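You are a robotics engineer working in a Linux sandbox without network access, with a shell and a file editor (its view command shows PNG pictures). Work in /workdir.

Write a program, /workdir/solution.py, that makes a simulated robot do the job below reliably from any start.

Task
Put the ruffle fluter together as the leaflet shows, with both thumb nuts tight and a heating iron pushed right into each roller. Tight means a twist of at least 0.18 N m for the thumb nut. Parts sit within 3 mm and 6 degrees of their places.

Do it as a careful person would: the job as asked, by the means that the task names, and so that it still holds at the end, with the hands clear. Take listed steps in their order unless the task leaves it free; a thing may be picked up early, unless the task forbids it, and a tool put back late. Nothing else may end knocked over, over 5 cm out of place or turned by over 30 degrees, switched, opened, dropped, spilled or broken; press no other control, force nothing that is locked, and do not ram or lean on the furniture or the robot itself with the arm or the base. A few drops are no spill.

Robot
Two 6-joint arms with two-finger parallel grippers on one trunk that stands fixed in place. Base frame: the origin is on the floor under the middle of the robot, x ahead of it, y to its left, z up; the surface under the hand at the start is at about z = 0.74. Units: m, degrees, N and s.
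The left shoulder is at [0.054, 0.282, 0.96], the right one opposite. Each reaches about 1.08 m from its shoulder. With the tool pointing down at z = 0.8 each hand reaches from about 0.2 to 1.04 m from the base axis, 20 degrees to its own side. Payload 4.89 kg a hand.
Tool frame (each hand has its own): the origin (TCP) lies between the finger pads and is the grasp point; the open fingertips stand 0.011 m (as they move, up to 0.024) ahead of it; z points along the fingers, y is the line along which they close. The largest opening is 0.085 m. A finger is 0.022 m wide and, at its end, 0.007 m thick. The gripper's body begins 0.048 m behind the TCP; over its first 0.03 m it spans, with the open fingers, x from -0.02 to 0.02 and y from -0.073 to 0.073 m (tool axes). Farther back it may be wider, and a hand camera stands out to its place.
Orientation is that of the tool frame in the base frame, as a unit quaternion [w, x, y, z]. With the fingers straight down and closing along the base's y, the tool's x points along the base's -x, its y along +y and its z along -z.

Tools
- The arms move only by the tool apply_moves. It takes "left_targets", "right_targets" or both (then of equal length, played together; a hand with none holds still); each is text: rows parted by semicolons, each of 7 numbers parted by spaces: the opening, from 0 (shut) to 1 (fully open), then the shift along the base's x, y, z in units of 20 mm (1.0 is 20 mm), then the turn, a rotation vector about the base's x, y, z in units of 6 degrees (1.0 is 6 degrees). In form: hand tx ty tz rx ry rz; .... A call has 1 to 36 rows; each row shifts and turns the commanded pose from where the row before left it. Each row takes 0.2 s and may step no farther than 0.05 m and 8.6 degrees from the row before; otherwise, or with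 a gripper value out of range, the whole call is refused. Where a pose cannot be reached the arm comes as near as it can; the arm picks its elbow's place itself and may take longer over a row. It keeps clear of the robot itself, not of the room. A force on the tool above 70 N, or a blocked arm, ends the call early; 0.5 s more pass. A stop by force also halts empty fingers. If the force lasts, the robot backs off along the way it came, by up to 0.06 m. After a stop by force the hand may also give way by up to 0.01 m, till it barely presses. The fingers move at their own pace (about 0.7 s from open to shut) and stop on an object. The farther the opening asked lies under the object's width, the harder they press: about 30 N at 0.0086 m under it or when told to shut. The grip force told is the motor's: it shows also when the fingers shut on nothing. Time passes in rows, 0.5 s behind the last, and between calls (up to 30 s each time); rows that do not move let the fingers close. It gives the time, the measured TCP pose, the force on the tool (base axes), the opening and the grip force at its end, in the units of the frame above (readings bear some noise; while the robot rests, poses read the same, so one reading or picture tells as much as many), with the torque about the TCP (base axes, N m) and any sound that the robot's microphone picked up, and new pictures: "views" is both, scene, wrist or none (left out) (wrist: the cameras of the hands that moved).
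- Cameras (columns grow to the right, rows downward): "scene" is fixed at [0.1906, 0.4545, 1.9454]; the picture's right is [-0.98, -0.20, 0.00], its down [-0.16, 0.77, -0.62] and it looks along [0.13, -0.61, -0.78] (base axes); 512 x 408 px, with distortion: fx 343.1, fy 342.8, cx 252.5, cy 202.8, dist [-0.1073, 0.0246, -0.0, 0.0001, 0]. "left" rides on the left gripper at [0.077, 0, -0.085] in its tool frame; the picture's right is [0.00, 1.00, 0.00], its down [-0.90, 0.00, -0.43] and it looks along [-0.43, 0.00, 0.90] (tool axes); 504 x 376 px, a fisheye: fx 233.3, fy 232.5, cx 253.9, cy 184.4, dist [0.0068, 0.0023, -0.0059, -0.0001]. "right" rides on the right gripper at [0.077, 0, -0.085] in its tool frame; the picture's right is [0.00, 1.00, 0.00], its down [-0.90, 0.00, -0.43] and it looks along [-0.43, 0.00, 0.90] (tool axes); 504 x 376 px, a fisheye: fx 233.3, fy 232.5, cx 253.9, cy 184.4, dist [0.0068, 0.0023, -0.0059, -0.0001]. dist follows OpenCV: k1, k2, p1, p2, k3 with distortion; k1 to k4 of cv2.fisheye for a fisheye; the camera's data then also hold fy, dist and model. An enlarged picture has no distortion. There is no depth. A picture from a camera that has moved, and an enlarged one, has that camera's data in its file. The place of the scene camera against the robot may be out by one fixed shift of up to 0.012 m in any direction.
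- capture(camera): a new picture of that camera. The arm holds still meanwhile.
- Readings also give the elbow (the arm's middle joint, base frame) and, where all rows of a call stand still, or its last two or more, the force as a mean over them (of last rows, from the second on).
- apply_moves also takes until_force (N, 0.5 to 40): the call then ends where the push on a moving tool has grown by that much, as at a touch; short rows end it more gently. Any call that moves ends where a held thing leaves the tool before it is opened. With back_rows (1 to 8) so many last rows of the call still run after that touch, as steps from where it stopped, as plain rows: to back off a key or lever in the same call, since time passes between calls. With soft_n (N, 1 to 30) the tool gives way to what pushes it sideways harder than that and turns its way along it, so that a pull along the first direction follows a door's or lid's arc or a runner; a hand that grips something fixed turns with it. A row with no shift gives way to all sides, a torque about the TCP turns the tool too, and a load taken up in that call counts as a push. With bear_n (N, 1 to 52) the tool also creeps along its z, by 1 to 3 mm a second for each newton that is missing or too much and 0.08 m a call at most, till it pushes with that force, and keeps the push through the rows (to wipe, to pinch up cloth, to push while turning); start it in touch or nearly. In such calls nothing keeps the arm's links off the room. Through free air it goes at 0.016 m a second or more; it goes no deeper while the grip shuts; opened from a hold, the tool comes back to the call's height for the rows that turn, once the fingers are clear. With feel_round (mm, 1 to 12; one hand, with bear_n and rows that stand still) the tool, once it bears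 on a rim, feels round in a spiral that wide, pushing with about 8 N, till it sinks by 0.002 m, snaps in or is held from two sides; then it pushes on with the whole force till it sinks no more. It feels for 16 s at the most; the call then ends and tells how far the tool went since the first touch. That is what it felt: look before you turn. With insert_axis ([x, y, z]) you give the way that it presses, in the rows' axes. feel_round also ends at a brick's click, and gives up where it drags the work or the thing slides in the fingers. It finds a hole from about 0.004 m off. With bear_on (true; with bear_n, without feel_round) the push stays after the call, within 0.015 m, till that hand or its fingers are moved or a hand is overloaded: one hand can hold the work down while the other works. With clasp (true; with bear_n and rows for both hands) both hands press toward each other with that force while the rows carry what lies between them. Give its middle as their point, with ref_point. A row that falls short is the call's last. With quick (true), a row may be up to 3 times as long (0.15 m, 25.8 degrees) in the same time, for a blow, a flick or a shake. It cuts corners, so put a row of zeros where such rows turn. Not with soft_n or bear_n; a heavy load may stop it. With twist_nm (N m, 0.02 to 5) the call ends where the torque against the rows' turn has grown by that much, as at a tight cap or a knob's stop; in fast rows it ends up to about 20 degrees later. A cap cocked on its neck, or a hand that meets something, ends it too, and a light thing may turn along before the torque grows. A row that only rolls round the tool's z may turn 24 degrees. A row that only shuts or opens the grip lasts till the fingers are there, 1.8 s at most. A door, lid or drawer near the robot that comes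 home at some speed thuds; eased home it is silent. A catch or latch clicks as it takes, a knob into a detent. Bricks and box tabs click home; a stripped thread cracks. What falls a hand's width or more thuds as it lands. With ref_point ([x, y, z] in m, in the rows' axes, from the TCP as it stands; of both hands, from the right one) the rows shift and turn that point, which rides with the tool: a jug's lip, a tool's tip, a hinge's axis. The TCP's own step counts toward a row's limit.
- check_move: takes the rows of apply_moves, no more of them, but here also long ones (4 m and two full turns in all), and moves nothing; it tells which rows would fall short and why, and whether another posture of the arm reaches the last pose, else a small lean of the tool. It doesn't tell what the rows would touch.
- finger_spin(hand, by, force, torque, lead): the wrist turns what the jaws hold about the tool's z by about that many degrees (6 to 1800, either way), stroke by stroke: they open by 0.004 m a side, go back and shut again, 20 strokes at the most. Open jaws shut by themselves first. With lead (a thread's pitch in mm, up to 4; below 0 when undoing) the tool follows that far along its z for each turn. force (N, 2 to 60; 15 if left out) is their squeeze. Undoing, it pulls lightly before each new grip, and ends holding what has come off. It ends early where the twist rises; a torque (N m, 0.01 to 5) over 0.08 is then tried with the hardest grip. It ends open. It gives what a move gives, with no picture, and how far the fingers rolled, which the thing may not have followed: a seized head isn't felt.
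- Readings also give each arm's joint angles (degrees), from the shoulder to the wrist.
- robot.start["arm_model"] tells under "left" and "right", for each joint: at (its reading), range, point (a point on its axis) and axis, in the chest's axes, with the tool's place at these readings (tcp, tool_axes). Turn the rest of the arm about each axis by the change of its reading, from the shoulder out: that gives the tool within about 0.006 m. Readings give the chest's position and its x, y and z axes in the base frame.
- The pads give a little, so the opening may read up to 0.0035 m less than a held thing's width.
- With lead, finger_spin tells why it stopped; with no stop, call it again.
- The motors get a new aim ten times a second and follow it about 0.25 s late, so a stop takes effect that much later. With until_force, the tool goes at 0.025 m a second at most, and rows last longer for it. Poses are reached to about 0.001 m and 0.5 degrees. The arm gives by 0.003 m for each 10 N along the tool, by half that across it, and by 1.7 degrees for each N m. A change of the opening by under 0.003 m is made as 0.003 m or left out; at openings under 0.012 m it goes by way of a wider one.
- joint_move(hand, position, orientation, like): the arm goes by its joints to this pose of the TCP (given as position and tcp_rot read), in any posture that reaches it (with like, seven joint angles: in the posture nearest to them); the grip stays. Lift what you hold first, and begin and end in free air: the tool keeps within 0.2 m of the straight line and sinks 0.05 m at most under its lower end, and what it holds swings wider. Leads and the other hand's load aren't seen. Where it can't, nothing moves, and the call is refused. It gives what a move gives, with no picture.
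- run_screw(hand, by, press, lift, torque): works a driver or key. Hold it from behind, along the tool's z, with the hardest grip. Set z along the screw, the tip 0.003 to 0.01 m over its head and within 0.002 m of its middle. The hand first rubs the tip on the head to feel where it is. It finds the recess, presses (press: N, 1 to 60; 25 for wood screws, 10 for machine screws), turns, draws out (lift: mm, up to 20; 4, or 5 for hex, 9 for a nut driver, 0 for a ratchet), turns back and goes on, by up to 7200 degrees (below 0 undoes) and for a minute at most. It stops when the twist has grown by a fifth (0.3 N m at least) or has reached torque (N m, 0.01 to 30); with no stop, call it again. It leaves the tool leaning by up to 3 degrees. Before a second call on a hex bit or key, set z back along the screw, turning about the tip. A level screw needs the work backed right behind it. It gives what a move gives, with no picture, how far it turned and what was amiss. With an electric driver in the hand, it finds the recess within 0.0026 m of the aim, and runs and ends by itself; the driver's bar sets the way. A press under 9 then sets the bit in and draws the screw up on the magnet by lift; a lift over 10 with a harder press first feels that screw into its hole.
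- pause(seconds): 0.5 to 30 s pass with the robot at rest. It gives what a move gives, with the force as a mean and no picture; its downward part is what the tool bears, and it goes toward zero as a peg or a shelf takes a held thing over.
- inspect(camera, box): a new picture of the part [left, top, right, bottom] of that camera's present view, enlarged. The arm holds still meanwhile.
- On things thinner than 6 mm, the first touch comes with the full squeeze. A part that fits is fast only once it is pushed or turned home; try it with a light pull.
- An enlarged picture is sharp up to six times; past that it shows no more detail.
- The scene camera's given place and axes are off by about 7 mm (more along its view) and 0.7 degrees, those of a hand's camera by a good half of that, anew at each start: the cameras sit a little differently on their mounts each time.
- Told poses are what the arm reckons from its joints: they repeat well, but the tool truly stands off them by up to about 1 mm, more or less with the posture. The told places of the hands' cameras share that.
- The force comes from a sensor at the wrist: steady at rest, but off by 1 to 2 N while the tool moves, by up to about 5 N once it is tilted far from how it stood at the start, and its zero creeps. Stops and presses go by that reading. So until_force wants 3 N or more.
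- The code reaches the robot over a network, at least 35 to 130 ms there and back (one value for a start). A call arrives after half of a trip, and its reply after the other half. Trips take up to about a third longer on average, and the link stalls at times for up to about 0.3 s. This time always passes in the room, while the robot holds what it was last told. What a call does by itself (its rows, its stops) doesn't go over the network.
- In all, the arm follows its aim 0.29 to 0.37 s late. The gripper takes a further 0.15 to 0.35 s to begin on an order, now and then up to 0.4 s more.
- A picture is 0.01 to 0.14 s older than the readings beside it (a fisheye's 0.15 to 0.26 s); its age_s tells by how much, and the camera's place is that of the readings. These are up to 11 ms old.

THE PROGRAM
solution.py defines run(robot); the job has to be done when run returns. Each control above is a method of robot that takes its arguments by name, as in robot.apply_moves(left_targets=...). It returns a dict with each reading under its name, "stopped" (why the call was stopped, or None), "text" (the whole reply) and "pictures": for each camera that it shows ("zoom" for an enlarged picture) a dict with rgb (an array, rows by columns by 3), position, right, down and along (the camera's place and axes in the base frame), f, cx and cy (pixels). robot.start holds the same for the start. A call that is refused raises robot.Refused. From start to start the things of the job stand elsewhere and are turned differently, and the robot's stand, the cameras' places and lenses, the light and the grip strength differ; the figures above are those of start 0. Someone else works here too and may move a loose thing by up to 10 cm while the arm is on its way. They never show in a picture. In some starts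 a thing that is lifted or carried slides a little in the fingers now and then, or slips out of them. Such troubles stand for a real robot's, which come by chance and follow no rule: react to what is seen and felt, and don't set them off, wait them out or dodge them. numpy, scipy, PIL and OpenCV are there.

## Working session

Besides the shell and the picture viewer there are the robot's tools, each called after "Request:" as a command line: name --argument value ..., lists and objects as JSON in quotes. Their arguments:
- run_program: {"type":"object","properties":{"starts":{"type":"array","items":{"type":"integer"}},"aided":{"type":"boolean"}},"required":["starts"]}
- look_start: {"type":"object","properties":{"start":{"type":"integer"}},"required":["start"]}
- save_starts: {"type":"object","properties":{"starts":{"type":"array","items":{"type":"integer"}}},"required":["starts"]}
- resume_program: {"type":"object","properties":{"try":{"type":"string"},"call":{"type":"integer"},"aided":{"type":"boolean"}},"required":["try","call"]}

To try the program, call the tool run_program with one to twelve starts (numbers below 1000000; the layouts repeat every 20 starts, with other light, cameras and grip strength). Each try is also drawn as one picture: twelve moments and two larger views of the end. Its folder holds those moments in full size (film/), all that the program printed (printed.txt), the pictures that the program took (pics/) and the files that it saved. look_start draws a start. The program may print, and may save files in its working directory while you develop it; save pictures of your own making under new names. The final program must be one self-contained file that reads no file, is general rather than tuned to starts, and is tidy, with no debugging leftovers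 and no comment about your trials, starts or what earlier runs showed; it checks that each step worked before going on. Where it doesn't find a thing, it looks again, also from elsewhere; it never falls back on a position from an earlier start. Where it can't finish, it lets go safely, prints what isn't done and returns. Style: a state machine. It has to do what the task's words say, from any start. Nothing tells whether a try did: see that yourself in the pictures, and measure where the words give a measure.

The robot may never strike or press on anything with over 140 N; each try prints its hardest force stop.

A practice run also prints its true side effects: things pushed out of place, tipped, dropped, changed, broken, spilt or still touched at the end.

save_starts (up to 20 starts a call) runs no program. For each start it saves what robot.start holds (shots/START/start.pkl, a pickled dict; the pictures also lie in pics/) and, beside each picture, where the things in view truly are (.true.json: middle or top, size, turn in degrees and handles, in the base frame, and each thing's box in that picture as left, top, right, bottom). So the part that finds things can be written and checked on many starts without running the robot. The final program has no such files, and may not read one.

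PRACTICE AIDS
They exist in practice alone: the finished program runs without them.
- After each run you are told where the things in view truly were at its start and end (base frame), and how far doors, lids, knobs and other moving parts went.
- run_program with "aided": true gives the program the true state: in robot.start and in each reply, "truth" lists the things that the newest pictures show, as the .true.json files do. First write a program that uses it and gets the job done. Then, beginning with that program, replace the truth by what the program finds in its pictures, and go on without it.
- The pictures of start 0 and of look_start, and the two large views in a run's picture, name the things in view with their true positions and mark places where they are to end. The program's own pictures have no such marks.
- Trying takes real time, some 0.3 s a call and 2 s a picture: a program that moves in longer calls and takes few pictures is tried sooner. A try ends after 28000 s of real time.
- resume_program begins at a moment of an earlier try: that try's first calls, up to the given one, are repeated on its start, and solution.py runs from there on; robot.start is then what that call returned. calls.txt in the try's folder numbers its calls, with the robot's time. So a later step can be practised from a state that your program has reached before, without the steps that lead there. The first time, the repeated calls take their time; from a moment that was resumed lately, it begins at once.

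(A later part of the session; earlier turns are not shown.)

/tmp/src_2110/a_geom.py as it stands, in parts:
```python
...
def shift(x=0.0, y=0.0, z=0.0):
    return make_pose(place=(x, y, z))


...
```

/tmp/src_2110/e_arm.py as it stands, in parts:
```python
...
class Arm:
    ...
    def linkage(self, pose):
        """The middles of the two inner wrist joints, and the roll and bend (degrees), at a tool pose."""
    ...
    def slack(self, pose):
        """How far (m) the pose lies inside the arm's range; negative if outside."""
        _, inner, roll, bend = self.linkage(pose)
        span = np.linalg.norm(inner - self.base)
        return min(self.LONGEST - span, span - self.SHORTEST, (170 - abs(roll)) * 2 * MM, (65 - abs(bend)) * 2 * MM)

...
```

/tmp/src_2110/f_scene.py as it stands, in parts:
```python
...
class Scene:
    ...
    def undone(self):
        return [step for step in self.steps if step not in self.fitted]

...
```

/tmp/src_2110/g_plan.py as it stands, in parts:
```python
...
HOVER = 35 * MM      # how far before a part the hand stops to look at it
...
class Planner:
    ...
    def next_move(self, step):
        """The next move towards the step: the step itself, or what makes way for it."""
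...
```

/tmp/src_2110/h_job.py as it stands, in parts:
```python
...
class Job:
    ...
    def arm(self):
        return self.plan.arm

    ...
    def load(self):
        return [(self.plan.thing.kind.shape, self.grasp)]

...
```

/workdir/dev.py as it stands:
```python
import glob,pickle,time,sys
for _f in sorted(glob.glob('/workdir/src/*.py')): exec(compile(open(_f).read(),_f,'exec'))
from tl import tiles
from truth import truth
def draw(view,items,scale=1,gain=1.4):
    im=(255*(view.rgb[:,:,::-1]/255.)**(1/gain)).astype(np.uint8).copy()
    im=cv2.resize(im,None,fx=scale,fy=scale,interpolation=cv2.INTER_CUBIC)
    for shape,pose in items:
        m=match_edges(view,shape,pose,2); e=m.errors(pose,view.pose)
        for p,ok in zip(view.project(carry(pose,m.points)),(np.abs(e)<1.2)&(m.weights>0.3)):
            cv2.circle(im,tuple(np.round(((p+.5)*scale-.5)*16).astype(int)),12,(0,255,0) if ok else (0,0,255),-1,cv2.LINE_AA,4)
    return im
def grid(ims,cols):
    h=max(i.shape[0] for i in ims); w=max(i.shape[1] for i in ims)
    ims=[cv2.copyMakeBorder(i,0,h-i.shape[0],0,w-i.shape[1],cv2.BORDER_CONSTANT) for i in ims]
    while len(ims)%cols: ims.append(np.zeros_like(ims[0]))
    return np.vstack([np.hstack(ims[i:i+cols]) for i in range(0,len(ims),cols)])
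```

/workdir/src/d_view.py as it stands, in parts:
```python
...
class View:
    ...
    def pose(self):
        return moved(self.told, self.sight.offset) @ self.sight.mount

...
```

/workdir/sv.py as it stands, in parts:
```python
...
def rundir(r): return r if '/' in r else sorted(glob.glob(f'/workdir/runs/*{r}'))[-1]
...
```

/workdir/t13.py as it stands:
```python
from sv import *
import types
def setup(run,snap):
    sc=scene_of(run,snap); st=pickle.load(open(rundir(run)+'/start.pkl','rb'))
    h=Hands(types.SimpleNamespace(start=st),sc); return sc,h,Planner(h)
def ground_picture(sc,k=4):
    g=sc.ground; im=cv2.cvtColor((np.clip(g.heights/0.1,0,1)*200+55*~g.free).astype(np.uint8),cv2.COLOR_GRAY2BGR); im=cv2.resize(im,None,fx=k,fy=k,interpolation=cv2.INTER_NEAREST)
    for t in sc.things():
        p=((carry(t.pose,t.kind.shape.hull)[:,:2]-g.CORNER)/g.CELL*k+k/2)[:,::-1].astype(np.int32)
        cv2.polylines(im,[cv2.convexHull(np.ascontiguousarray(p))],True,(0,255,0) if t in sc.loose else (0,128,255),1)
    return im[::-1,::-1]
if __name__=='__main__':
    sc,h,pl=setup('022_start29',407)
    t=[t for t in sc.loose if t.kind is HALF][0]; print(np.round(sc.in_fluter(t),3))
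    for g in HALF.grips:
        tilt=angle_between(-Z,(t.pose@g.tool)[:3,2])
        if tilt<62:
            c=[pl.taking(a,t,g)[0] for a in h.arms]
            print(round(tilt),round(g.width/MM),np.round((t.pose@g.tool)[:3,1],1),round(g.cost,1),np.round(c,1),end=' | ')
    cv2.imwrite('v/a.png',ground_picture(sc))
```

Request:
run_program --starts '[141,142,146,150,153,155,158]' --aided true

```text
start 141: the program ran to its end; ended at 2940 s after 1159 calls; force stops 0; side effects: none; picture: runs/039_start141/film.png
truly, at the start (base frame, m): half bearing middle [0.549, 0.324, 0.748], turned -46.0 degrees; half bearing middle [0.621, 0.164, 0.748], turned -74.0 degrees; double bearing middle [0.718, 0.256, 0.755], turned -120.0 degrees; rubber buffer middle [0.558, 0.2, 0.747], turned 11.0 degrees; half bearing middle [0.639, 0.238, 0.748], turned 69.0 degrees; half bearing middle [0.527, 0.1, 0.748], turned -89.0 degrees; double bearing middle [0.372, 0.203, 0.755], turned -69.0 degrees; rubber buffer middle [0.442, 0.387, 0.747], turned -113.0 degrees; crank roller middle [0.497, -0.057, 0.755], turned 84.0 degrees; plain roller middle [0.697, -0.254, 0.784], turned -87.0 degrees; heating iron middle [0.749, -0.237, 0.774], turned -87.0 degrees; heating iron middle [0.794, -0.235, 0.774], turned -87.0 degrees; fluter yoke middle [0.847, 0.336, 0.753], turned -169.0 degrees; feed block middle [0.766, 0.16, 0.767], turned -42.0 degrees; thumb nut middle [0.712, -0.014, 0.748], turned -66.0 degrees; thumb nut middle [0.814, -0.095, 0.748], turned -162.0 degrees
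truly, at the end (base frame, m): half bearing middle [0.65, -0.028, 0.828], turned 90.0 degrees; half bearing middle [0.65, -0.028, 0.782], turned 90.0 degrees; double bearing middle [0.65, -0.028, 0.805], turned 90.0 degrees; rubber buffer middle [0.65, -0.028, 0.843], turned -90.0 degrees; half bearing middle [0.65, 0.088, 0.782], turned 90.0 degrees; half bearing middle [0.65, 0.088, 0.828], turned -90.0 degrees; double bearing middle [0.65, 0.088, 0.805], turned 90.0 degrees; rubber buffer middle [0.65, 0.088, 0.843], turned -90.0 degrees; crank roller middle [0.65, 0.011, 0.779], turned -90.0 degrees; plain roller middle [0.65, 0.029, 0.82], turned -90.0 degrees; heating iron middle [0.749, -0.237, 0.774], turned -87.0 degrees; heating iron middle [0.794, -0.235, 0.774], turned -87.0 degrees; fluter yoke middle [0.505, 0.015, 0.754], turned 127.0 degrees; feed block middle [0.766, 0.16, 0.767], turned -42.0 degrees; thumb nut middle [0.712, -0.014, 0.748], turned -66.0 degrees; thumb nut middle [0.814, -0.095, 0.748], turned -162.0 degrees
CARRY: dropped on purpose
CARRY: dropped on purpose
CARRY: dropped on purpose
CARRY: the right hand was stopped: stopped in row 15 (right hand): the held thing left the tool; the commanded pose is now the measured one
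CARRY: dropped on purpose
CARRY: the left hand was stopped: stopped in row 4 (left hand): the held thing left the tool; the commanded pose is now the measured one
CARRY: dropped on purpose
CARRY: dropped on purpose
CARRY: dropped on purpose
PICK: the yoke is not where it was seen
DRAG: the fingers did not come down on the yoke
CHOOSE: no yoke is to be seen
Not done: yoke, left thumb nut, right thumb nut, feed block, lower heating iron, upper heating iron
calls 1159 views 277 clock 2939.7 real 4642 cpu 1491 MB 404

start 142: the program ran to its end; ended at 917 s after 395 calls; force stops 0; side effects: none; picture: runs/039_start142/film.png
truly, at the start (base frame, m): half bearing middle [0.606, 0.145, 0.748], turned -7.0 degrees; half bearing middle [0.381, 0.096, 0.748], turned -108.0 degrees; double bearing middle [0.768, 0.176, 0.755], turned -148.0 degrees; rubber buffer middle [0.537, 0.323, 0.747], turned -97.0 degrees; half bearing middle [0.525, 0.04, 0.748], turned 87.0 degrees; half bearing middle [0.508, 0.106, 0.748], turned -125.0 degrees; double bearing middle [0.689, 0.061, 0.755], turned 46.0 degrees; rubber buffer middle [0.434, -0.113, 0.747], turned -34.0 degrees; crank roller middle [0.506, -0.275, 0.755], turned 68.0 degrees; plain roller middle [0.691, -0.26, 0.784], turned -95.0 degrees; heating iron middle [0.745, -0.25, 0.774], turned -95.0 degrees; heating iron middle [0.79, -0.253, 0.774], turned -95.0 degrees; fluter yoke middle [0.638, 0.252, 0.753], turned -10.0 degrees; feed block middle [0.778, 0.114, 0.767], turned 172.0 degrees; thumb nut middle [0.734, -0.05, 0.748], turned 48.0 degrees; thumb nut middle [0.679, -0.049, 0.748], turned -88.0 degrees
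truly, at the end (base frame, m): half bearing middle [0.665, 0.03, 0.748], turned -163.0 degrees; half bearing middle [0.401, 0.085, 0.756], turned -135.0 degrees; double bearing middle [0.768, 0.176, 0.755], turned -148.0 degrees; rubber buffer middle [0.537, 0.323, 0.747], turned -97.0 degrees; half bearing middle [0.6, -0.012, 0.782], turned 90.0 degrees; half bearing middle [0.508, 0.106, 0.748], turned -125.0 degrees; double bearing middle [0.689, 0.061, 0.755], turned 46.0 degrees; rubber buffer middle [0.434, -0.113, 0.747], turned -34.0 degrees; crank roller middle [0.506, -0.275, 0.755], turned 68.0 degrees; plain roller middle [0.691, -0.26, 0.784], turned -95.0 degrees; heating iron middle [0.745, -0.25, 0.774], turned -95.0 degrees; heating iron middle [0.79, -0.253, 0.774], turned -95.0 degrees; fluter yoke middle [0.638, 0.252, 0.753], turned -10.0 degrees; feed block middle [0.778, 0.114, 0.767], turned 172.0 degrees; thumb nut middle [0.734, -0.05, 0.748], turned 48.0 degrees; thumb nut middle [0.679, -0.049, 0.748], turned -88.0 degrees
CARRY: dropped on purpose
PICK: the half bearing is not where it was seen
CARRY: the left hand was stopped: stopped in row 34 (left hand): the held thing left the tool; the commanded pose is now the measured one
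CARRY: the right hand was stopped: stopped in row 9 (right hand): the held thing left the tool; the commanded pose is now the measured one
PICK: the right hand fell short of its aim
PICK: the right hand fell short of its aim
PICK: the right hand fell short of its aim
PICK: the right hand fell short of its aim
Not done: right lower half bearing, crank roller, left double bearing, right double bearing, plain roller, left upper half bearing, right upper half bearing, left rubber buffer, right rubber buffer, yoke, left thumb nut, right thumb nut, feed block, lower heating iron, upper heating iron
calls 395 views 99 clock 917.2 real 1726 cpu 454 MB 410

start 146: the program ran to its end; ended at 3188 s after 1209 calls; force stops 0; side effects: none; picture: runs/039_start146/film.png
truly, at the start (base frame, m): half bearing middle [0.783, 0.03, 0.748], turned 76.0 degrees; half bearing middle [0.551, 0.004, 0.748], turned -57.0 degrees; double bearing middle [0.693, 0.332, 0.755], turned 21.0 degrees; rubber buffer middle [0.822, -0.055, 0.747], turned -125.0 degrees; half bearing middle [0.599, 0.231, 0.748], turned 30.0 degrees; half bearing middle [0.529, 0.053, 0.748], turned -64.0 degrees; double bearing middle [0.504, 0.29, 0.755], turned 88.0 degrees; rubber buffer middle [0.8, 0.077, 0.747], turned -63.0 degrees; crank roller middle [0.479, -0.216, 0.755], turned -112.0 degrees; plain roller middle [0.769, -0.301, 0.784], turned -109.0 degrees; heating iron middle [0.823, -0.304, 0.774], turned -109.0 degrees; heating iron middle [0.866, -0.318, 0.774], turned -109.0 degrees; fluter yoke middle [0.867, 0.268, 0.753], turned 36.0 degrees; feed block middle [0.679, 0.107, 0.767], turned -77.0 degrees; thumb nut middle [0.833, 0.023, 0.748], turned 86.0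 degrees; thumb nut middle [0.827, -0.161, 0.748], turned 7.0 degrees
truly, at the end (base frame, m): half bearing middle [0.7, -0.128, 0.782], turned -90.0 degrees; half bearing middle [0.7, -0.012, 0.828], turned -89.0 degrees; double bearing middle [0.7, -0.128, 0.805], turned 90.0 degrees; rubber buffer middle [0.7, -0.012, 0.842], turned 90.0 degrees; half bearing middle [0.7, -0.012, 0.782], turned 90.0 degrees; half bearing middle [0.7, -0.128, 0.828], turned 90.0 degrees; double bearing middle [0.7, -0.011, 0.805], turned 90.0 degrees; rubber buffer middle [0.7, -0.127, 0.842], turned -90.0 degrees; crank roller middle [0.699, -0.091, 0.779], turned -90.0 degrees; plain roller middle [0.7, -0.071, 0.819], turned -90.0 degrees; heating iron middle [0.7, -0.036, 0.819], turned -90.0 degrees; heating iron middle [0.7, -0.036, 0.789], turned -90.0 degrees; fluter yoke middle [0.701, -0.069, 0.863], turned -90.0 degrees; feed block middle [0.655, -0.069, 0.779], turned -91.0 degrees; thumb nut middle [0.719, -0.012, 0.864], turned 131.0 degrees; thumb nut middle [0.719, -0.128, 0.864], turned 138.0 degrees
CARRY: dropped on purpose
CARRY: dropped on purpose
CARRY: dropped on purpose
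CARRY: dropped on purpose
CARRY: dropped on purpose
PICK: the feed block is not where it was seen
CARRY: dropped on purpose
CARRY: dropped on purpose
The fluter is put together.
calls 1209 views 253 clock 3188.0 real 5128 cpu 1545 MB 392

start 150: the program ran to its end; ended at 2712 s after 1105 calls; force stops 0; side effects: none; picture: runs/039_start150/film.png
truly, at the start (base frame, m): half bearing middle [0.783, 0.088, 0.748], turned -169.0 degrees; half bearing middle [0.478, 0.179, 0.748], turned -111.0 degrees; double bearing middle [0.413, 0.285, 0.755], turned -51.0 degrees; rubber buffer middle [0.759, 0.388, 0.747], turned 12.0 degrees; half bearing middle [0.517, 0.119, 0.748], turned 86.0 degrees; half bearing middle [0.465, 0.085, 0.748], turned -81.0 degrees; double bearing middle [0.844, 0.223, 0.755], turned -173.0 degrees; rubber buffer middle [0.495, 0.302, 0.747], turned 30.0 degrees; crank roller middle [0.668, -0.099, 0.755], turned 5.0 degrees; plain roller middle [0.643, -0.249, 0.784], turned -87.0 degrees; heating iron middle [0.695, -0.231, 0.774], turned -87.0 degrees; heating iron middle [0.74, -0.229, 0.774], turned -87.0 degrees; fluter yoke middle [0.691, 0.219, 0.753], turned -97.0 degrees; feed block middle [0.796, 0.151, 0.767], turned -165.0 degrees; thumb nut middle [0.728, 0.052, 0.748], turned -45.0 degrees; thumb nut middle [0.804, -0.039, 0.748], turned -19.0 degrees
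truly, at the end (base frame, m): half bearing middle [0.65, -0.028, 0.782], turned -90.0 degrees; half bearing middle [0.65, -0.028, 0.828], turned 90.0 degrees; double bearing middle [0.65, 0.088, 0.805], turned 90.0 degrees; rubber buffer middle [0.65, -0.028, 0.842], turned -90.0 degrees; half bearing middle [0.65, 0.088, 0.782], turned 90.0 degrees; half bearing middle [0.65, 0.088, 0.828], turned -90.0 degrees; double bearing middle [0.65, -0.028, 0.805], turned -90.0 degrees; rubber buffer middle [0.65, 0.088, 0.842], turned 89.0 degrees; crank roller middle [0.649, 0.01, 0.779], turned -90.0 degrees; plain roller middle [0.65, 0.029, 0.819], turned 90.0 degrees; heating iron middle [0.65, 0.064, 0.819], turned -90.0 degrees; heating iron middle [0.65, 0.064, 0.789], turned -90.0 degrees; fluter yoke middle [0.651, 0.031, 0.863], turned 90.0 degrees; feed block middle [0.605, 0.03, 0.779], turned -90.0 degrees; thumb nut middle [0.669, -0.028, 0.864], turned 77.0 degrees; thumb nut middle [0.669, 0.088, 0.864], turned -152.0 degrees
CARRY: dropped on purpose
CARRY: dropped on purpose
CARRY: dropped on purpose
CARRY: dropped on purpose
CARRY: dropped on purpose
CARRY: dropped on purpose
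The fluter is put together.
calls 1105 views 214 clock 2711.7 real 4068 cpu 813 MB 413

start 153: the program ran to its end; ended at 2702 s after 1160 calls; force stops 0; side effects: none; picture: runs/039_start153/film.png
truly, at the start (base frame, m): half bearing middle [0.61, 0.285, 0.748], turned 72.0 degrees; half bearing middle [0.593, 0.027, 0.748], turned -66.0 degrees; double bearing middle [0.832, 0.124, 0.755], turned -46.0 degrees; rubber buffer middle [0.682, 0.217, 0.747], turned -134.0 degrees; half bearing middle [0.746, 0.256, 0.748], turned -124.0 degrees; half bearing middle [0.677, 0.054, 0.748], turned -118.0 degrees; double bearing middle [0.497, 0.064, 0.755], turned 135.0 degrees; rubber buffer middle [0.931, 0.29, 0.747], turned -26.0 degrees; crank roller middle [0.538, -0.174, 0.755], turned -29.0 degrees; plain roller middle [0.837, -0.281, 0.784], turned -95.0 degrees; heating iron middle [0.891, -0.271, 0.774], turned -95.0 degrees; heating iron middle [0.935, -0.275, 0.774], turned -95.0 degrees; fluter yoke middle [0.755, 0.14, 0.753], turned -80.0 degrees; feed block middle [0.88, -0.022, 0.767], turned 172.0 degrees; thumb nut middle [0.831, -0.137, 0.748], turned 145.0 degrees; thumb nut middle [0.902, -0.1, 0.748], turned -2.0 degrees
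truly, at the end (base frame, m): half bearing middle [0.75, -0.012, 0.782], turned 90.0 degrees; half bearing middle [0.75, -0.012, 0.828], turned -90.0 degrees; double bearing middle [0.75, -0.012, 0.805], turned -90.0 degrees; rubber buffer middle [0.75, -0.012, 0.842], turned -90.0 degrees; half bearing middle [0.75, -0.128, 0.782], turned -90.0 degrees; half bearing middle [0.75, -0.128, 0.828], turned -90.0 degrees; double bearing middle [0.75, -0.128, 0.805], turned 90.0 degrees; rubber buffer middle [0.75, -0.128, 0.842], turned 90.0 degrees; crank roller middle [0.751, -0.091, 0.779], turned -90.0 degrees; plain roller middle [0.75, -0.071, 0.819], turned -90.0 degrees; heating iron middle [0.75, -0.036, 0.789], turned -90.0 degrees; heating iron middle [0.75, -0.036, 0.819], turned -90.0 degrees; fluter yoke middle [0.75, -0.069, 0.863], turned 90.0 degrees; feed block middle [0.705, -0.069, 0.779], turned 90.0 degrees; thumb nut middle [0.769, -0.012, 0.864], turned 22.0 degrees; thumb nut middle [0.769, -0.128, 0.864], turned 142.0 degrees
CARRY: dropped on purpose
CARRY: dropped on purpose
CARRY: dropped on purpose
CARRY: dropped on purpose
CARRY: dropped on purpose
CARRY: dropped on purpose
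CARRY: dropped on purpose
CHECK: the thumb nut is not to be seen in its place
The fluter is put together.
calls 1160 views 229 clock 2702.4 real 4251 cpu 955 MB 395

start 155: the program ran to its end; ended at 2342 s after 1033 calls; force stops 0; side effects: none; picture: runs/039_start155/film.png
truly, at the start (base frame, m): half bearing middle [0.484, 0.015, 0.748], turned -138.0 degrees; half bearing middle [0.59, -0.038, 0.748], turned -83.0 degrees; double bearing middle [0.75, 0.023, 0.755], turned 156.0 degrees; rubber buffer middle [0.595, -0.099, 0.747], turned 138.0 degrees; half bearing middle [0.662, 0.06, 0.748], turned 175.0 degrees; half bearing middle [0.604, 0.0, 0.748], turned -92.0 degrees; double bearing middle [0.681, -0.002, 0.755], turned 112.0 degrees; rubber buffer middle [0.599, 0.16, 0.747], turned 39.0 degrees; crank roller middle [0.499, -0.172, 0.755], turned 99.0 degrees; plain roller middle [0.792, -0.322, 0.784], turned -72.0 degrees; heating iron middle [0.837, -0.291, 0.774], turned -72.0 degrees; heating iron middle [0.88, -0.276, 0.774], turned -72.0 degrees; fluter yoke middle [0.853, 0.128, 0.753], turned -115.0 degrees; feed block middle [0.837, -0.013, 0.767], turned -115.0 degrees; thumb nut middle [0.847, -0.097, 0.748], turned -63.0 degrees; thumb nut middle [0.83, -0.156, 0.748], turned -100.0 degrees
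truly, at the end (base frame, m): half bearing middle [0.7, -0.062, 0.828], turned 90.0 degrees; half bearing middle [0.7, -0.178, 0.782], turned 90.0 degrees; double bearing middle [0.7, -0.178, 0.805], turned -90.0 degrees; rubber buffer middle [0.7, -0.178, 0.843], turned 91.0 degrees; half bearing middle [0.7, -0.061, 0.782], turned -90.0 degrees; half bearing middle [0.7, -0.178, 0.828], turned -90.0 degrees; double bearing middle [0.7, -0.061, 0.805], turned -90.0 degrees; rubber buffer middle [0.7, -0.062, 0.843], turned 90.0 degrees; crank roller middle [0.7, -0.139, 0.779], turned -90.0 degrees; plain roller middle [0.7, -0.119, 0.82], turned -90.0 degrees; heating iron middle [0.837, -0.291, 0.774], turned -72.0 degrees; heating iron middle [0.88, -0.276, 0.774], turned -72.0 degrees; fluter yoke middle [0.878, -0.057, 0.753], turned 27.0 degrees; feed block middle [0.699, 0.16, 0.767], turned 135.0 degrees; thumb nut middle [0.851, -0.099, 0.748], turned -64.0 degrees; thumb nut middle [0.765, 0.055, 0.748], turned 35.0 degrees
CARRY: dropped on purpose
PICK: the half bearing is not where it was seen
PICK: the double bearing is not where it was seen
CARRY: dropped on purpose
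CARRY: dropped on purpose
CARRY: dropped on purpose
CARRY: dropped on purpose
PICK: the feed block is not where it was seen
PICK: the fingers did not shut on the yoke
PICK: the fingers did not shut on the yoke
PICK: the fingers did not shut on the yoke
PICK: the fingers did not shut on the yoke
Not done: yoke, left thumb nut, right thumb nut, feed block, lower heating iron, upper heating iron
calls 1033 views 227 clock 2341.5 real 3583 cpu 952 MB 395

start 158: the program ran to its end; ended at 1388 s after 645 calls; force stops 0; side effects: fluter roller on the floor; picture: runs/039_start158/film.png
truly, at the start (base frame, m): half bearing middle [0.688, 0.145, 0.748], turned 106.0 degrees; half bearing middle [0.437, 0.299, 0.748], turned -92.0 degrees; double bearing middle [0.693, 0.22, 0.755], turned -115.0 degrees; rubber buffer middle [0.77, 0.475, 0.747], turned 50.0 degrees; half bearing middle [0.641, 0.251, 0.748], turned -59.0 degrees; half bearing middle [0.411, 0.122, 0.748], turned -114.0 degrees; double bearing middle [0.707, 0.098, 0.755], turned -124.0 degrees; rubber buffer middle [0.566, 0.368, 0.747], turned -6.0 degrees; crank roller middle [0.455, -0.107, 0.755], turned 125.0 degrees; plain roller middle [0.69, -0.167, 0.784], turned -86.0 degrees; heating iron middle [0.742, -0.149, 0.774], turned -86.0 degrees; heating iron middle [0.787, -0.146, 0.774], turned -86.0 degrees; fluter yoke middle [0.715, 0.355, 0.753], turned -128.0 degrees; feed block middle [0.761, 0.22, 0.767], turned -94.0 degrees; thumb nut middle [0.772, 0.048, 0.748], turned 145.0 degrees; thumb nut middle [0.668, -0.001, 0.748], turned 49.0 degrees
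truly, at the end (base frame, m): half bearing middle [0.6, 0.138, 0.782], turned -90.0 degrees; half bearing middle [0.437, 0.299, 0.748], turned -92.0 degrees; double bearing middle [0.6, 0.022, 0.805], turned 90.0 degrees; rubber buffer middle [0.77, 0.475, 0.747], turned 50.0 degrees; half bearing middle [0.675, 0.203, 0.748], turned -39.0 degrees; half bearing middle [0.6, 0.022, 0.782], turned 90.0 degrees; double bearing middle [0.6, 0.138, 0.805], turned 90.0 degrees; rubber buffer middle [0.566, 0.368, 0.747], turned -6.0 degrees; crank roller middle [0.601, 0.06, 0.779], turned -90.0 degrees; plain roller middle [0.294, -0.391, 0.015], turned -45.0 degrees; heating iron middle [0.742, -0.149, 0.774], turned -86.0 degrees; heating iron middle [0.787, -0.146, 0.774], turned -86.0 degrees; fluter yoke middle [0.715, 0.355, 0.753], turned -128.0 degrees; feed block middle [0.761, 0.22, 0.767], turned -94.0 degrees; thumb nut middle [0.772, 0.048, 0.748], turned 145.0 degrees; thumb nut middle [0.668, -0.001, 0.748], turned 49.0 degrees
CARRY: dropped on purpose
CARRY: dropped on purpose
CARRY: dropped on purpose
CHOOSE: no plain roller is to be seen
Not done: plain roller, left upper half bearing, right upper half bearing, left rubber buffer, right rubber buffer, yoke, left thumb nut, right thumb nut, feed block, lower heating iron, upper heating iron
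calls 645 views 152 clock 1387.5 real 2212 cpu 542 MB 377
```

```bash
cd /workdir; for r in 141 142 146 150 153 155 158; do echo == $r; grep "DROP\|perched\|last loose" runs/039_start$r/log.txt | sed 's/, / /g; s/^ *//' | awk '{ if ($1=="DROP") printf "\n%s", $0; else printf " | %s", $0 }' | sed 's/last loose [a-z ]*//g' | cut -c1-330; done
```

```text
== 141

DROP half bearing at [-57.0 1.0 152.0] | [0.6502 0.0892 0.7824] up [-0.01 0.01 1.0] q 0.84
DROP half bearing at [-7.0 -22.0 148.0] | [0.6274 0.0386 0.7604] up [-0.0 -0.01 -1.0] q 0.72
DROP half bearing at [-5.0 -22.0 96.0] | [0.6382 0.0014 0.7604] up [0.01 -0.0 1.0] q 0.78 | [0.556 0.0564 0.7498] up [1.0 -0.01 -0.0] q 0.86
DROP double bearing at [-58.0 -4.0 154.0] | perched 84 5 double bearing [0.647 0.09 0.856] [-0.06 -0.34 0.94] room True | [0.6468 0.0898 0.8562] up [-0.05 -0.34 0.94] q 0.75 | [0.6734 0.2395 0.7499] up [1.0 0.0 -0.0] q 0.74
DROP plain roller at [5.0 2.0 128.0] | [0.6503 0.0309 0.8207] up [-0.0 -0.05 1.0] q 0.75
DROP rubber buffer at [-57.0 -2.0 154.0] | [0.6508 0.0876 0.8488] up [-0.21 -0.02 0.98] q 0.81
DROP yoke at [-3.0 3.0 143.0] | [0.5128 0.0025 0.7596] up [-0.0 -0.09 1.0] q 0.55 | [0.5052 0.0009 0.7651] up [-0.01 0.06 -1.0] q 0.54 | perched 201 5 yoke [0.524 -0.008 0.778] [0.72 -0.57 0.4] room True | perched 201 5 yoke [0.636 0.012 0.817] [-0.18 0.98 0.12] room False | perched 196 3 yoke [0.517 0.005 0.755] [-0.0 -0.72 -0.
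== 142

DROP half bearing at [-55.0 4.0 154.0] | [0.5951 -0.0469 0.7616] up [1.0 0.0 -0.0] q 0.72 | [0.6549 0.0356 0.7497] up [1.0 0.01 0.01] q 0.82 | [0.5963 0.1259 0.7485] up [-0.0 -0.0 1.0] q 0.9 | [0.664 0.0297 0.7485] up [0.01 -0.0 -1.0] q 0.9 | [0.3998 0.0844 0.7564] up [0.0 1.0 -0.0] q 0.97 | [0.3999 0.0845 0.7564] up [0.0 1.0 0.
== 146

DROP half bearing at [-58.0 -4.0 146.0] | [0.6914 -0.0425 0.7608] up [0.0 0.01 1.0] q 0.8
DROP half bearing at [46.0 7.0 153.0] | [0.6684 -0.0441 0.7614] up [1.0 -0.0 -0.0] q 0.81
DROP crank roller at [-2.0 0.0 113.0] | [0.7005 -0.0878 0.7808] up [-0.01 -0.04 1.0] q 0.78
DROP double bearing at [-67.0 -0.0 152.0] | [0.7403 0.105 0.7497] up [1.0 0.0 -0.0] q 0.73
DROP half bearing at [-69.0 -25.0 162.0] | [0.7049 0.1089 0.7637] up [-0.24 0.97 -0.0] q 0.59 | perched 140 5 feed block [0.691 -0.082 0.879] [0.13 -0.44 0.89] room True | perched 140 5 feed block [0.832 -0.141 0.839] [-0.42 0.31 -0.85] room True | perched 137 3 feed block [0.686 0.134 0.767] [0.05 0.25 0.97] room False | perche
DROP yoke at [-17.0 7.0 154.0] | perched 195 5 yoke [0.702 -0.054 0.867] [-0.06 -0.22 0.97] room True | [0.7015 -0.0534 0.8674] up [-0.06 -0.23 0.97] q 0.75
DROP feed block at [-43.0 -44.0 169.0] | perched 223 5 feed block [0.871 -0.017 0.825] [-0.57 0.7 -0.42] room True | perched 223 5 feed block [0.851 -0.1 0.815] [-0.6 0.78 0.18] room True | perched 228 3 feed block [0.517 0.082 0.779] [-0.88 -0.38 -0.28] room True | [0.501 0.0867 0.7546] up [0.0 1.0 0.0] q 0.84
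== 150

DROP double bearing at [-61.0 7.0 153.0] | perched 46 5 double bearing [0.623 0.127 0.762] [-0.0 0.51 0.86] room True | [0.6227 0.1272 0.762] up [-0.0 0.52 0.86] q 0.69
DROP plain roller at [44.0 -1.0 178.0] | perched 77 5 plain roller [0.656 0.012 0.839] [0.45 0.87 -0.21] room True | [0.656 0.0115 0.8386] up [0.45 0.81 -0.37] q 0.78
DROP half bearing at [32.0 -18.0 156.0] | [0.5742 -0.0793 0.749] up [0.0 -0.0 1.0] q 0.91
DROP rubber buffer at [-68.0 -0.0 149.0] | [0.6281 0.14 0.7471] up [-0.0 0.0 1.0] q 0.92
DROP rubber buffer at [-47.0 -10.0 146.0] | [0.6272 0.2068 0.7506] up [1.0 -0.0 -0.0] q 0.96
DROP thumb nut at [-53.0 16.0 154.0] | perched 165 5 thumb nut [0.669 0.067 0.871] [0.56 0.83 0.01] room True | [0.6685 0.067 0.8702] up [0.66 0.75 0.03] q 0.83
== 153

DROP half bearing at [-79.0 1.0 147.0] | [0.753 0.0074 0.7607] up [0.01 0.0 1.0] q 0.89
DROP half bearing at [13.0 -18.0 148.0] | [0.753 -0.1032 0.7621] up [1.0 0.0 -0.01] q 0.79
DROP crank roller at [7.0 -18.0 166.0] | perched 79 5 crank roller [0.746 -0.08 0.801] [-0.6 -0.79 0.1] room True | [0.7386 -0.0952 0.8122] up [0.6 -0.8 0.02] q 0.79
DROP double bearing at [-56.0 3.0 151.0] | [0.63 -0.1362 0.7503] up [1.0 0.0 -0.0] q 0.83
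DROP plain roller at [1.0 -5.0 144.0] | [0.7511 -0.0696 0.8207] up [-0.01 -0.06 1.0] q 0.66
DROP rubber buffer at [56.0 -0.0 150.0] | [0.7489 -0.1234 0.8523] up [0.32 0.23 0.92] q 0.82
DROP thumb nut at [56.0 22.0 156.0] | [0.874 -0.0667 0.7481] up [-0.02 0.0 -1.0] q 0.92 | [0.7433 0.1232 0.7535] up [0.9 -0.44 -0.0] q 0.87
== 155

DROP half bearing at [-63.0 -3.0 153.0] | [0.7224 0.0212 0.7491] up [0.01 0.0 -1.0] q 0.89 | [0.5865 0.0371 0.7488] up [-0.0 0.01 1.0] q 0.9 | [0.6726 0.0089 0.7558] up [-0.0 -0.0 1.0] q 0.7
DROP half bearing at [-73.0 -19.0 165.0] | [0.5734 0.0714 0.749] up [0.0 -0.01 1.0] q 0.88
DROP rubber buffer at [-74.0 -11.0 146.0] | [0.5238 -0.0627 0.7476] up [-0.0 0.0 1.0] q 0.92
DROP rubber buffer at [56.0 1.0 151.0] | [0.8139 -0.0984 0.7506] up [1.0 -0.0 0.0] q 0.94
DROP yoke at [-39.0 30.0 152.0] | [0.8545 -0.0695 0.7743] up [0.01 -0.0 1.0] q 0.69 | [0.886 0.069 0.7674] up [-0.0 -0.0 1.0] q 0.68 | [0.8552 -0.0695 0.7734] up [0.0 -0.0 1.0] q 0.73 | [0.8548 -0.0696 0.7738] up [-0.0 0.01 1.0] q 0.73 | [0.8547 -0.0695 0.7736] up [0.0 0.0 1.0] q 0.73 | [0.8548 -0.0694 0.7543] up [0.0 0.01 -1.0]
== 158

DROP half bearing at [-60.0 4.0 148.0] | [0.6698 0.1985 0.7587] up [-0.29 -0.96 0.02] q 0.66
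DROP crank roller at [16.0 -12.0 173.0] | [0.3462 0.0528 0.7531] up [-0.0 -0.96 0.28] q 0.83
DROP plain roller at [40.0 17.0 178.0] | perched 98 5 plain roller [0.599 0.081 0.819] [-0.01 -1.0 0.01] room True | perched 98 5 plain roller [0.637 0.018 0.798] [0.74 -0.29 0.6] room False | perched 105 3 plain roller [0.6 0.075 0.811] [0.06 -0.99 -0.16] room False | perched 105 3 plain roller [0.598 0.073 0.844] [0.59 0.8 -0.
```

```bash
cd /workdir; grep "^CHOOSE\|plan\|!!!\|last loose" runs/039_start142/log.txt | cut -c1-200 | tail -42
```

```text
CHOOSE call 111 view 36 t 267.9 left lower half bearing
   plan right half bearing [0.606, 0.145, 0.748] -> left lower half bearing tilts 15 15 grip [0.0, -5.7, 29.3] [0.0, -0.97, -0.26] open 30.8 standoff 12.0 cost 7.8 goalcost 0.0 cpu 15.7
   !!! Trouble dropped on purpose
   last loose half bearing [0.5951, -0.0469, 0.7616] up [1.0, 0.0, -0.0] q 0.72
CHOOSE call 158 view 47 t 425.3 left lower half bearing
   plan right half bearing [0.595, -0.047, 0.762] -> free spot tilts 15 15 grip [25.7, -6.9, 8.0] [-0.26, -0.97, 0.0] open 28.0 standoff 0.0 cost 37.1 goalcost 30.0 cpu 1.0
CHOOSE call 181 view 51 t 467.7 left lower half bearing
   plan right half bearing [0.524, 0.039, 0.748] -> left lower half bearing tilts 15 15 grip [0.0, 6.2, 31.2] [0.0, 0.97, -0.26] open 25.8 standoff 10.0 cost 12.5 goalcost 0.0 cpu 4.7
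CHOOSE call 206 view 56 t 507.7 left lower half bearing
CHOOSE call 206 view 56 t 507.7 right lower half bearing
   plan left half bearing [0.605, 0.12, 0.749] -> free spot tilts 0 0 grip [18.7, 0.0, 8.0] [-0.0, 0.0, -1.0] open 43.9 standoff 0.0 cost 31.1 goalcost 30.0 cpu 1.8
   !!! Trouble the half bearing is not where it was seen
   last loose half bearing [0.6549, 0.0356, 0.7497] up [1.0, 0.01, 0.01] q 0.82
CHOOSE call 225 view 62 t 551.5 right lower half bearing
   plan right half bearing [0.655, 0.036, 0.75] -> free spot tilts 1 0 grip [18.7, 0.0, 8.0] [-0.0, 0.0, 1.0] open 43.9 standoff 0.0 cost 32.4 goalcost 30.0 cpu 1.9
CHOOSE call 252 view 66 t 606.1 right lower half bearing
   plan left half bearing [0.61, 0.12, 0.749] -> free spot tilts 45 45 grip [18.2, 0.0, 26.2] [0.71, 0.0, -0.71] open 43.9 standoff 0.0 cost 10.4 goalcost 0.0 cpu 2.6
   !!! Trouble the left hand was stopped: stopped in row 34 (left hand): the held thing left the tool; the commanded pose is now the measured one
   last loose half bearing [0.5963, 0.1259, 0.7485] up [-0.0, -0.0, 1.0] q 0.9
CHOOSE call 285 view 73 t 672.2 right lower half bearing
   plan right half bearing [0.596, 0.126, 0.748] -> right lower half bearing tilts 15 15 grip [0.0, -5.7, 29.3] [0.0, -0.97, -0.26] open 30.8 standoff 12.0 cost 7.7 goalcost 0.0 cpu 5.1
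   !!! Trouble the right hand was stopped: stopped in row 9 (right hand): the held thing left the tool; the commanded pose is now the measured one
   last loose half bearing [0.664, 0.0297, 0.7485] up [0.01, -0.0, -1.0] q 0.9
CHOOSE call 318 view 80 t 741.7 right lower half bearing
   plan right half bearing [0.38, 0.096, 0.748] -> free spot tilts 45 45 grip [0.0, 18.8, -10.8] [0.0, -0.71, -0.71] open 30.8 standoff 0.0 cost 39.4 goalcost 30.0 cpu 2.5
CHOOSE call 341 view 84 t 790.6 right lower half bearing
   plan right half bearing [0.4, 0.085, 0.755] -> right lower half bearing tilts 45 45 grip [0.0, 13.8, 21.8] [0.0, 0.71, -0.71] open 30.8 standoff -0.0 cost 10.0 goalcost 0.0 cpu 1.7
   !!! OutOfReach the right hand fell short of its aim
   last loose half bearing [0.3998, 0.0844, 0.7564] up [0.0, 1.0, -0.0] q 0.97
CHOOSE call 358 view 89 t 822.2 right lower half bearing
   plan right half bearing [0.4, 0.084, 0.756] -> right lower half bearing tilts 45 45 grip [0.0, 13.8, 21.8] [0.0, 0.71, -0.71] open 30.8 standoff -0.0 cost 10.1 goalcost 0.0 cpu 1.3
   !!! OutOfReach the right hand fell short of its aim
   last loose half bearing [0.3999, 0.0845, 0.7564] up [0.0, 1.0, 0.0] q 0.96
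CHOOSE call 375 view 94 t 860.7 right lower half bearing
   plan right half bearing [0.4, 0.084, 0.756] -> right lower half bearing tilts 45 45 grip [0.0, 13.8, 21.8] [0.0, 0.71, -0.71] open 30.8 standoff -0.0 cost 10.1 goalcost 0.0 cpu 1.6
   !!! OutOfReach the right hand fell short of its aim
   last loose half bearing [0.3999, 0.0848, 0.7561] up [0.0, 1.0, 0.0] q 0.97
CHOOSE call 392 view 99 t 899.0 right lower half bearing
   plan right half bearing [0.4, 0.085, 0.756] -> right lower half bearing tilts 45 45 grip [0.0, 13.8, 21.8] [0.0, 0.71, -0.71] open 30.8 standoff -0.0 cost 10.1 goalcost 0.0 cpu 1.7
   !!! OutOfReach the right hand fell short of its aim
```

```bash
cd /workdir; sed -n '341,348p' runs/039_start142/calls.txt | cut -c1-260; grep -c "fell short" runs/0[3]*/log.txt | grep -v ":0"; cat > t42.py <<'E'
from t13 import *
sc,h,pl=setup('039_start142',341)
p=pl.next_move(sc.undone[0]); tool=p.thing.pose@p.grip.tool
for t in (tool@shift(z=-HOVER),tool):
    print(np.round(t[:3,3],3),np.round(t[:3,2],2),np.round(t[:3,0],2),[np.round(x,3) for x in p.arm.linkage(t)],p.arm.slack(t))
print(p.arm.base); st=pickle.load(open(rundir('039_start142')+'/start.pkl','rb')); print({k:v for k,v in st['arm_model']['right'].items() if k in('range',)})
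E
python3 t42.py; python3 sv.py 039_start141 141:195-196 155:209-211 -c 5 -p -s 0.7
```

```text
341 790.7 s inspect
342 797.3 s apply_moves
343 798.2 s apply_moves
344 801.3 s apply_moves
345 802.5 s pause
346 802.5 s inspect
347 805.6 s apply_moves
348 806.8 s pause
runs/036_start91/log.txt:4
runs/039_start142/log.txt:4
[0.373 0.112 0.794] [ 0.5  -0.49 -0.71] [ 0.51 -0.5   0.7 ] [array([0.208, 0.147, 0.994]), array([0.326, 0.084, 0.994]), np.float64(-67.086), np.float64(42.134)] 0.0457329731576682
[0.39  0.095 0.769] [ 0.5  -0.49 -0.71] [ 0.51 -0.5   0.7 ] [array([0.222, 0.13 , 0.966]), array([0.338, 0.064, 0.966]), np.float64(-69.763), np.float64(42.669)] 0.04466154238359508
[ 0.06   -0.4199  0.96  ]
{'range': [[-170.0, 170.0], [-95.0, 112.0], [0.0, 0.0], [2.0, 164.0], [-66.0, 273.0], [-170.0, 170.0], [-175.0, 175.0]]}
```

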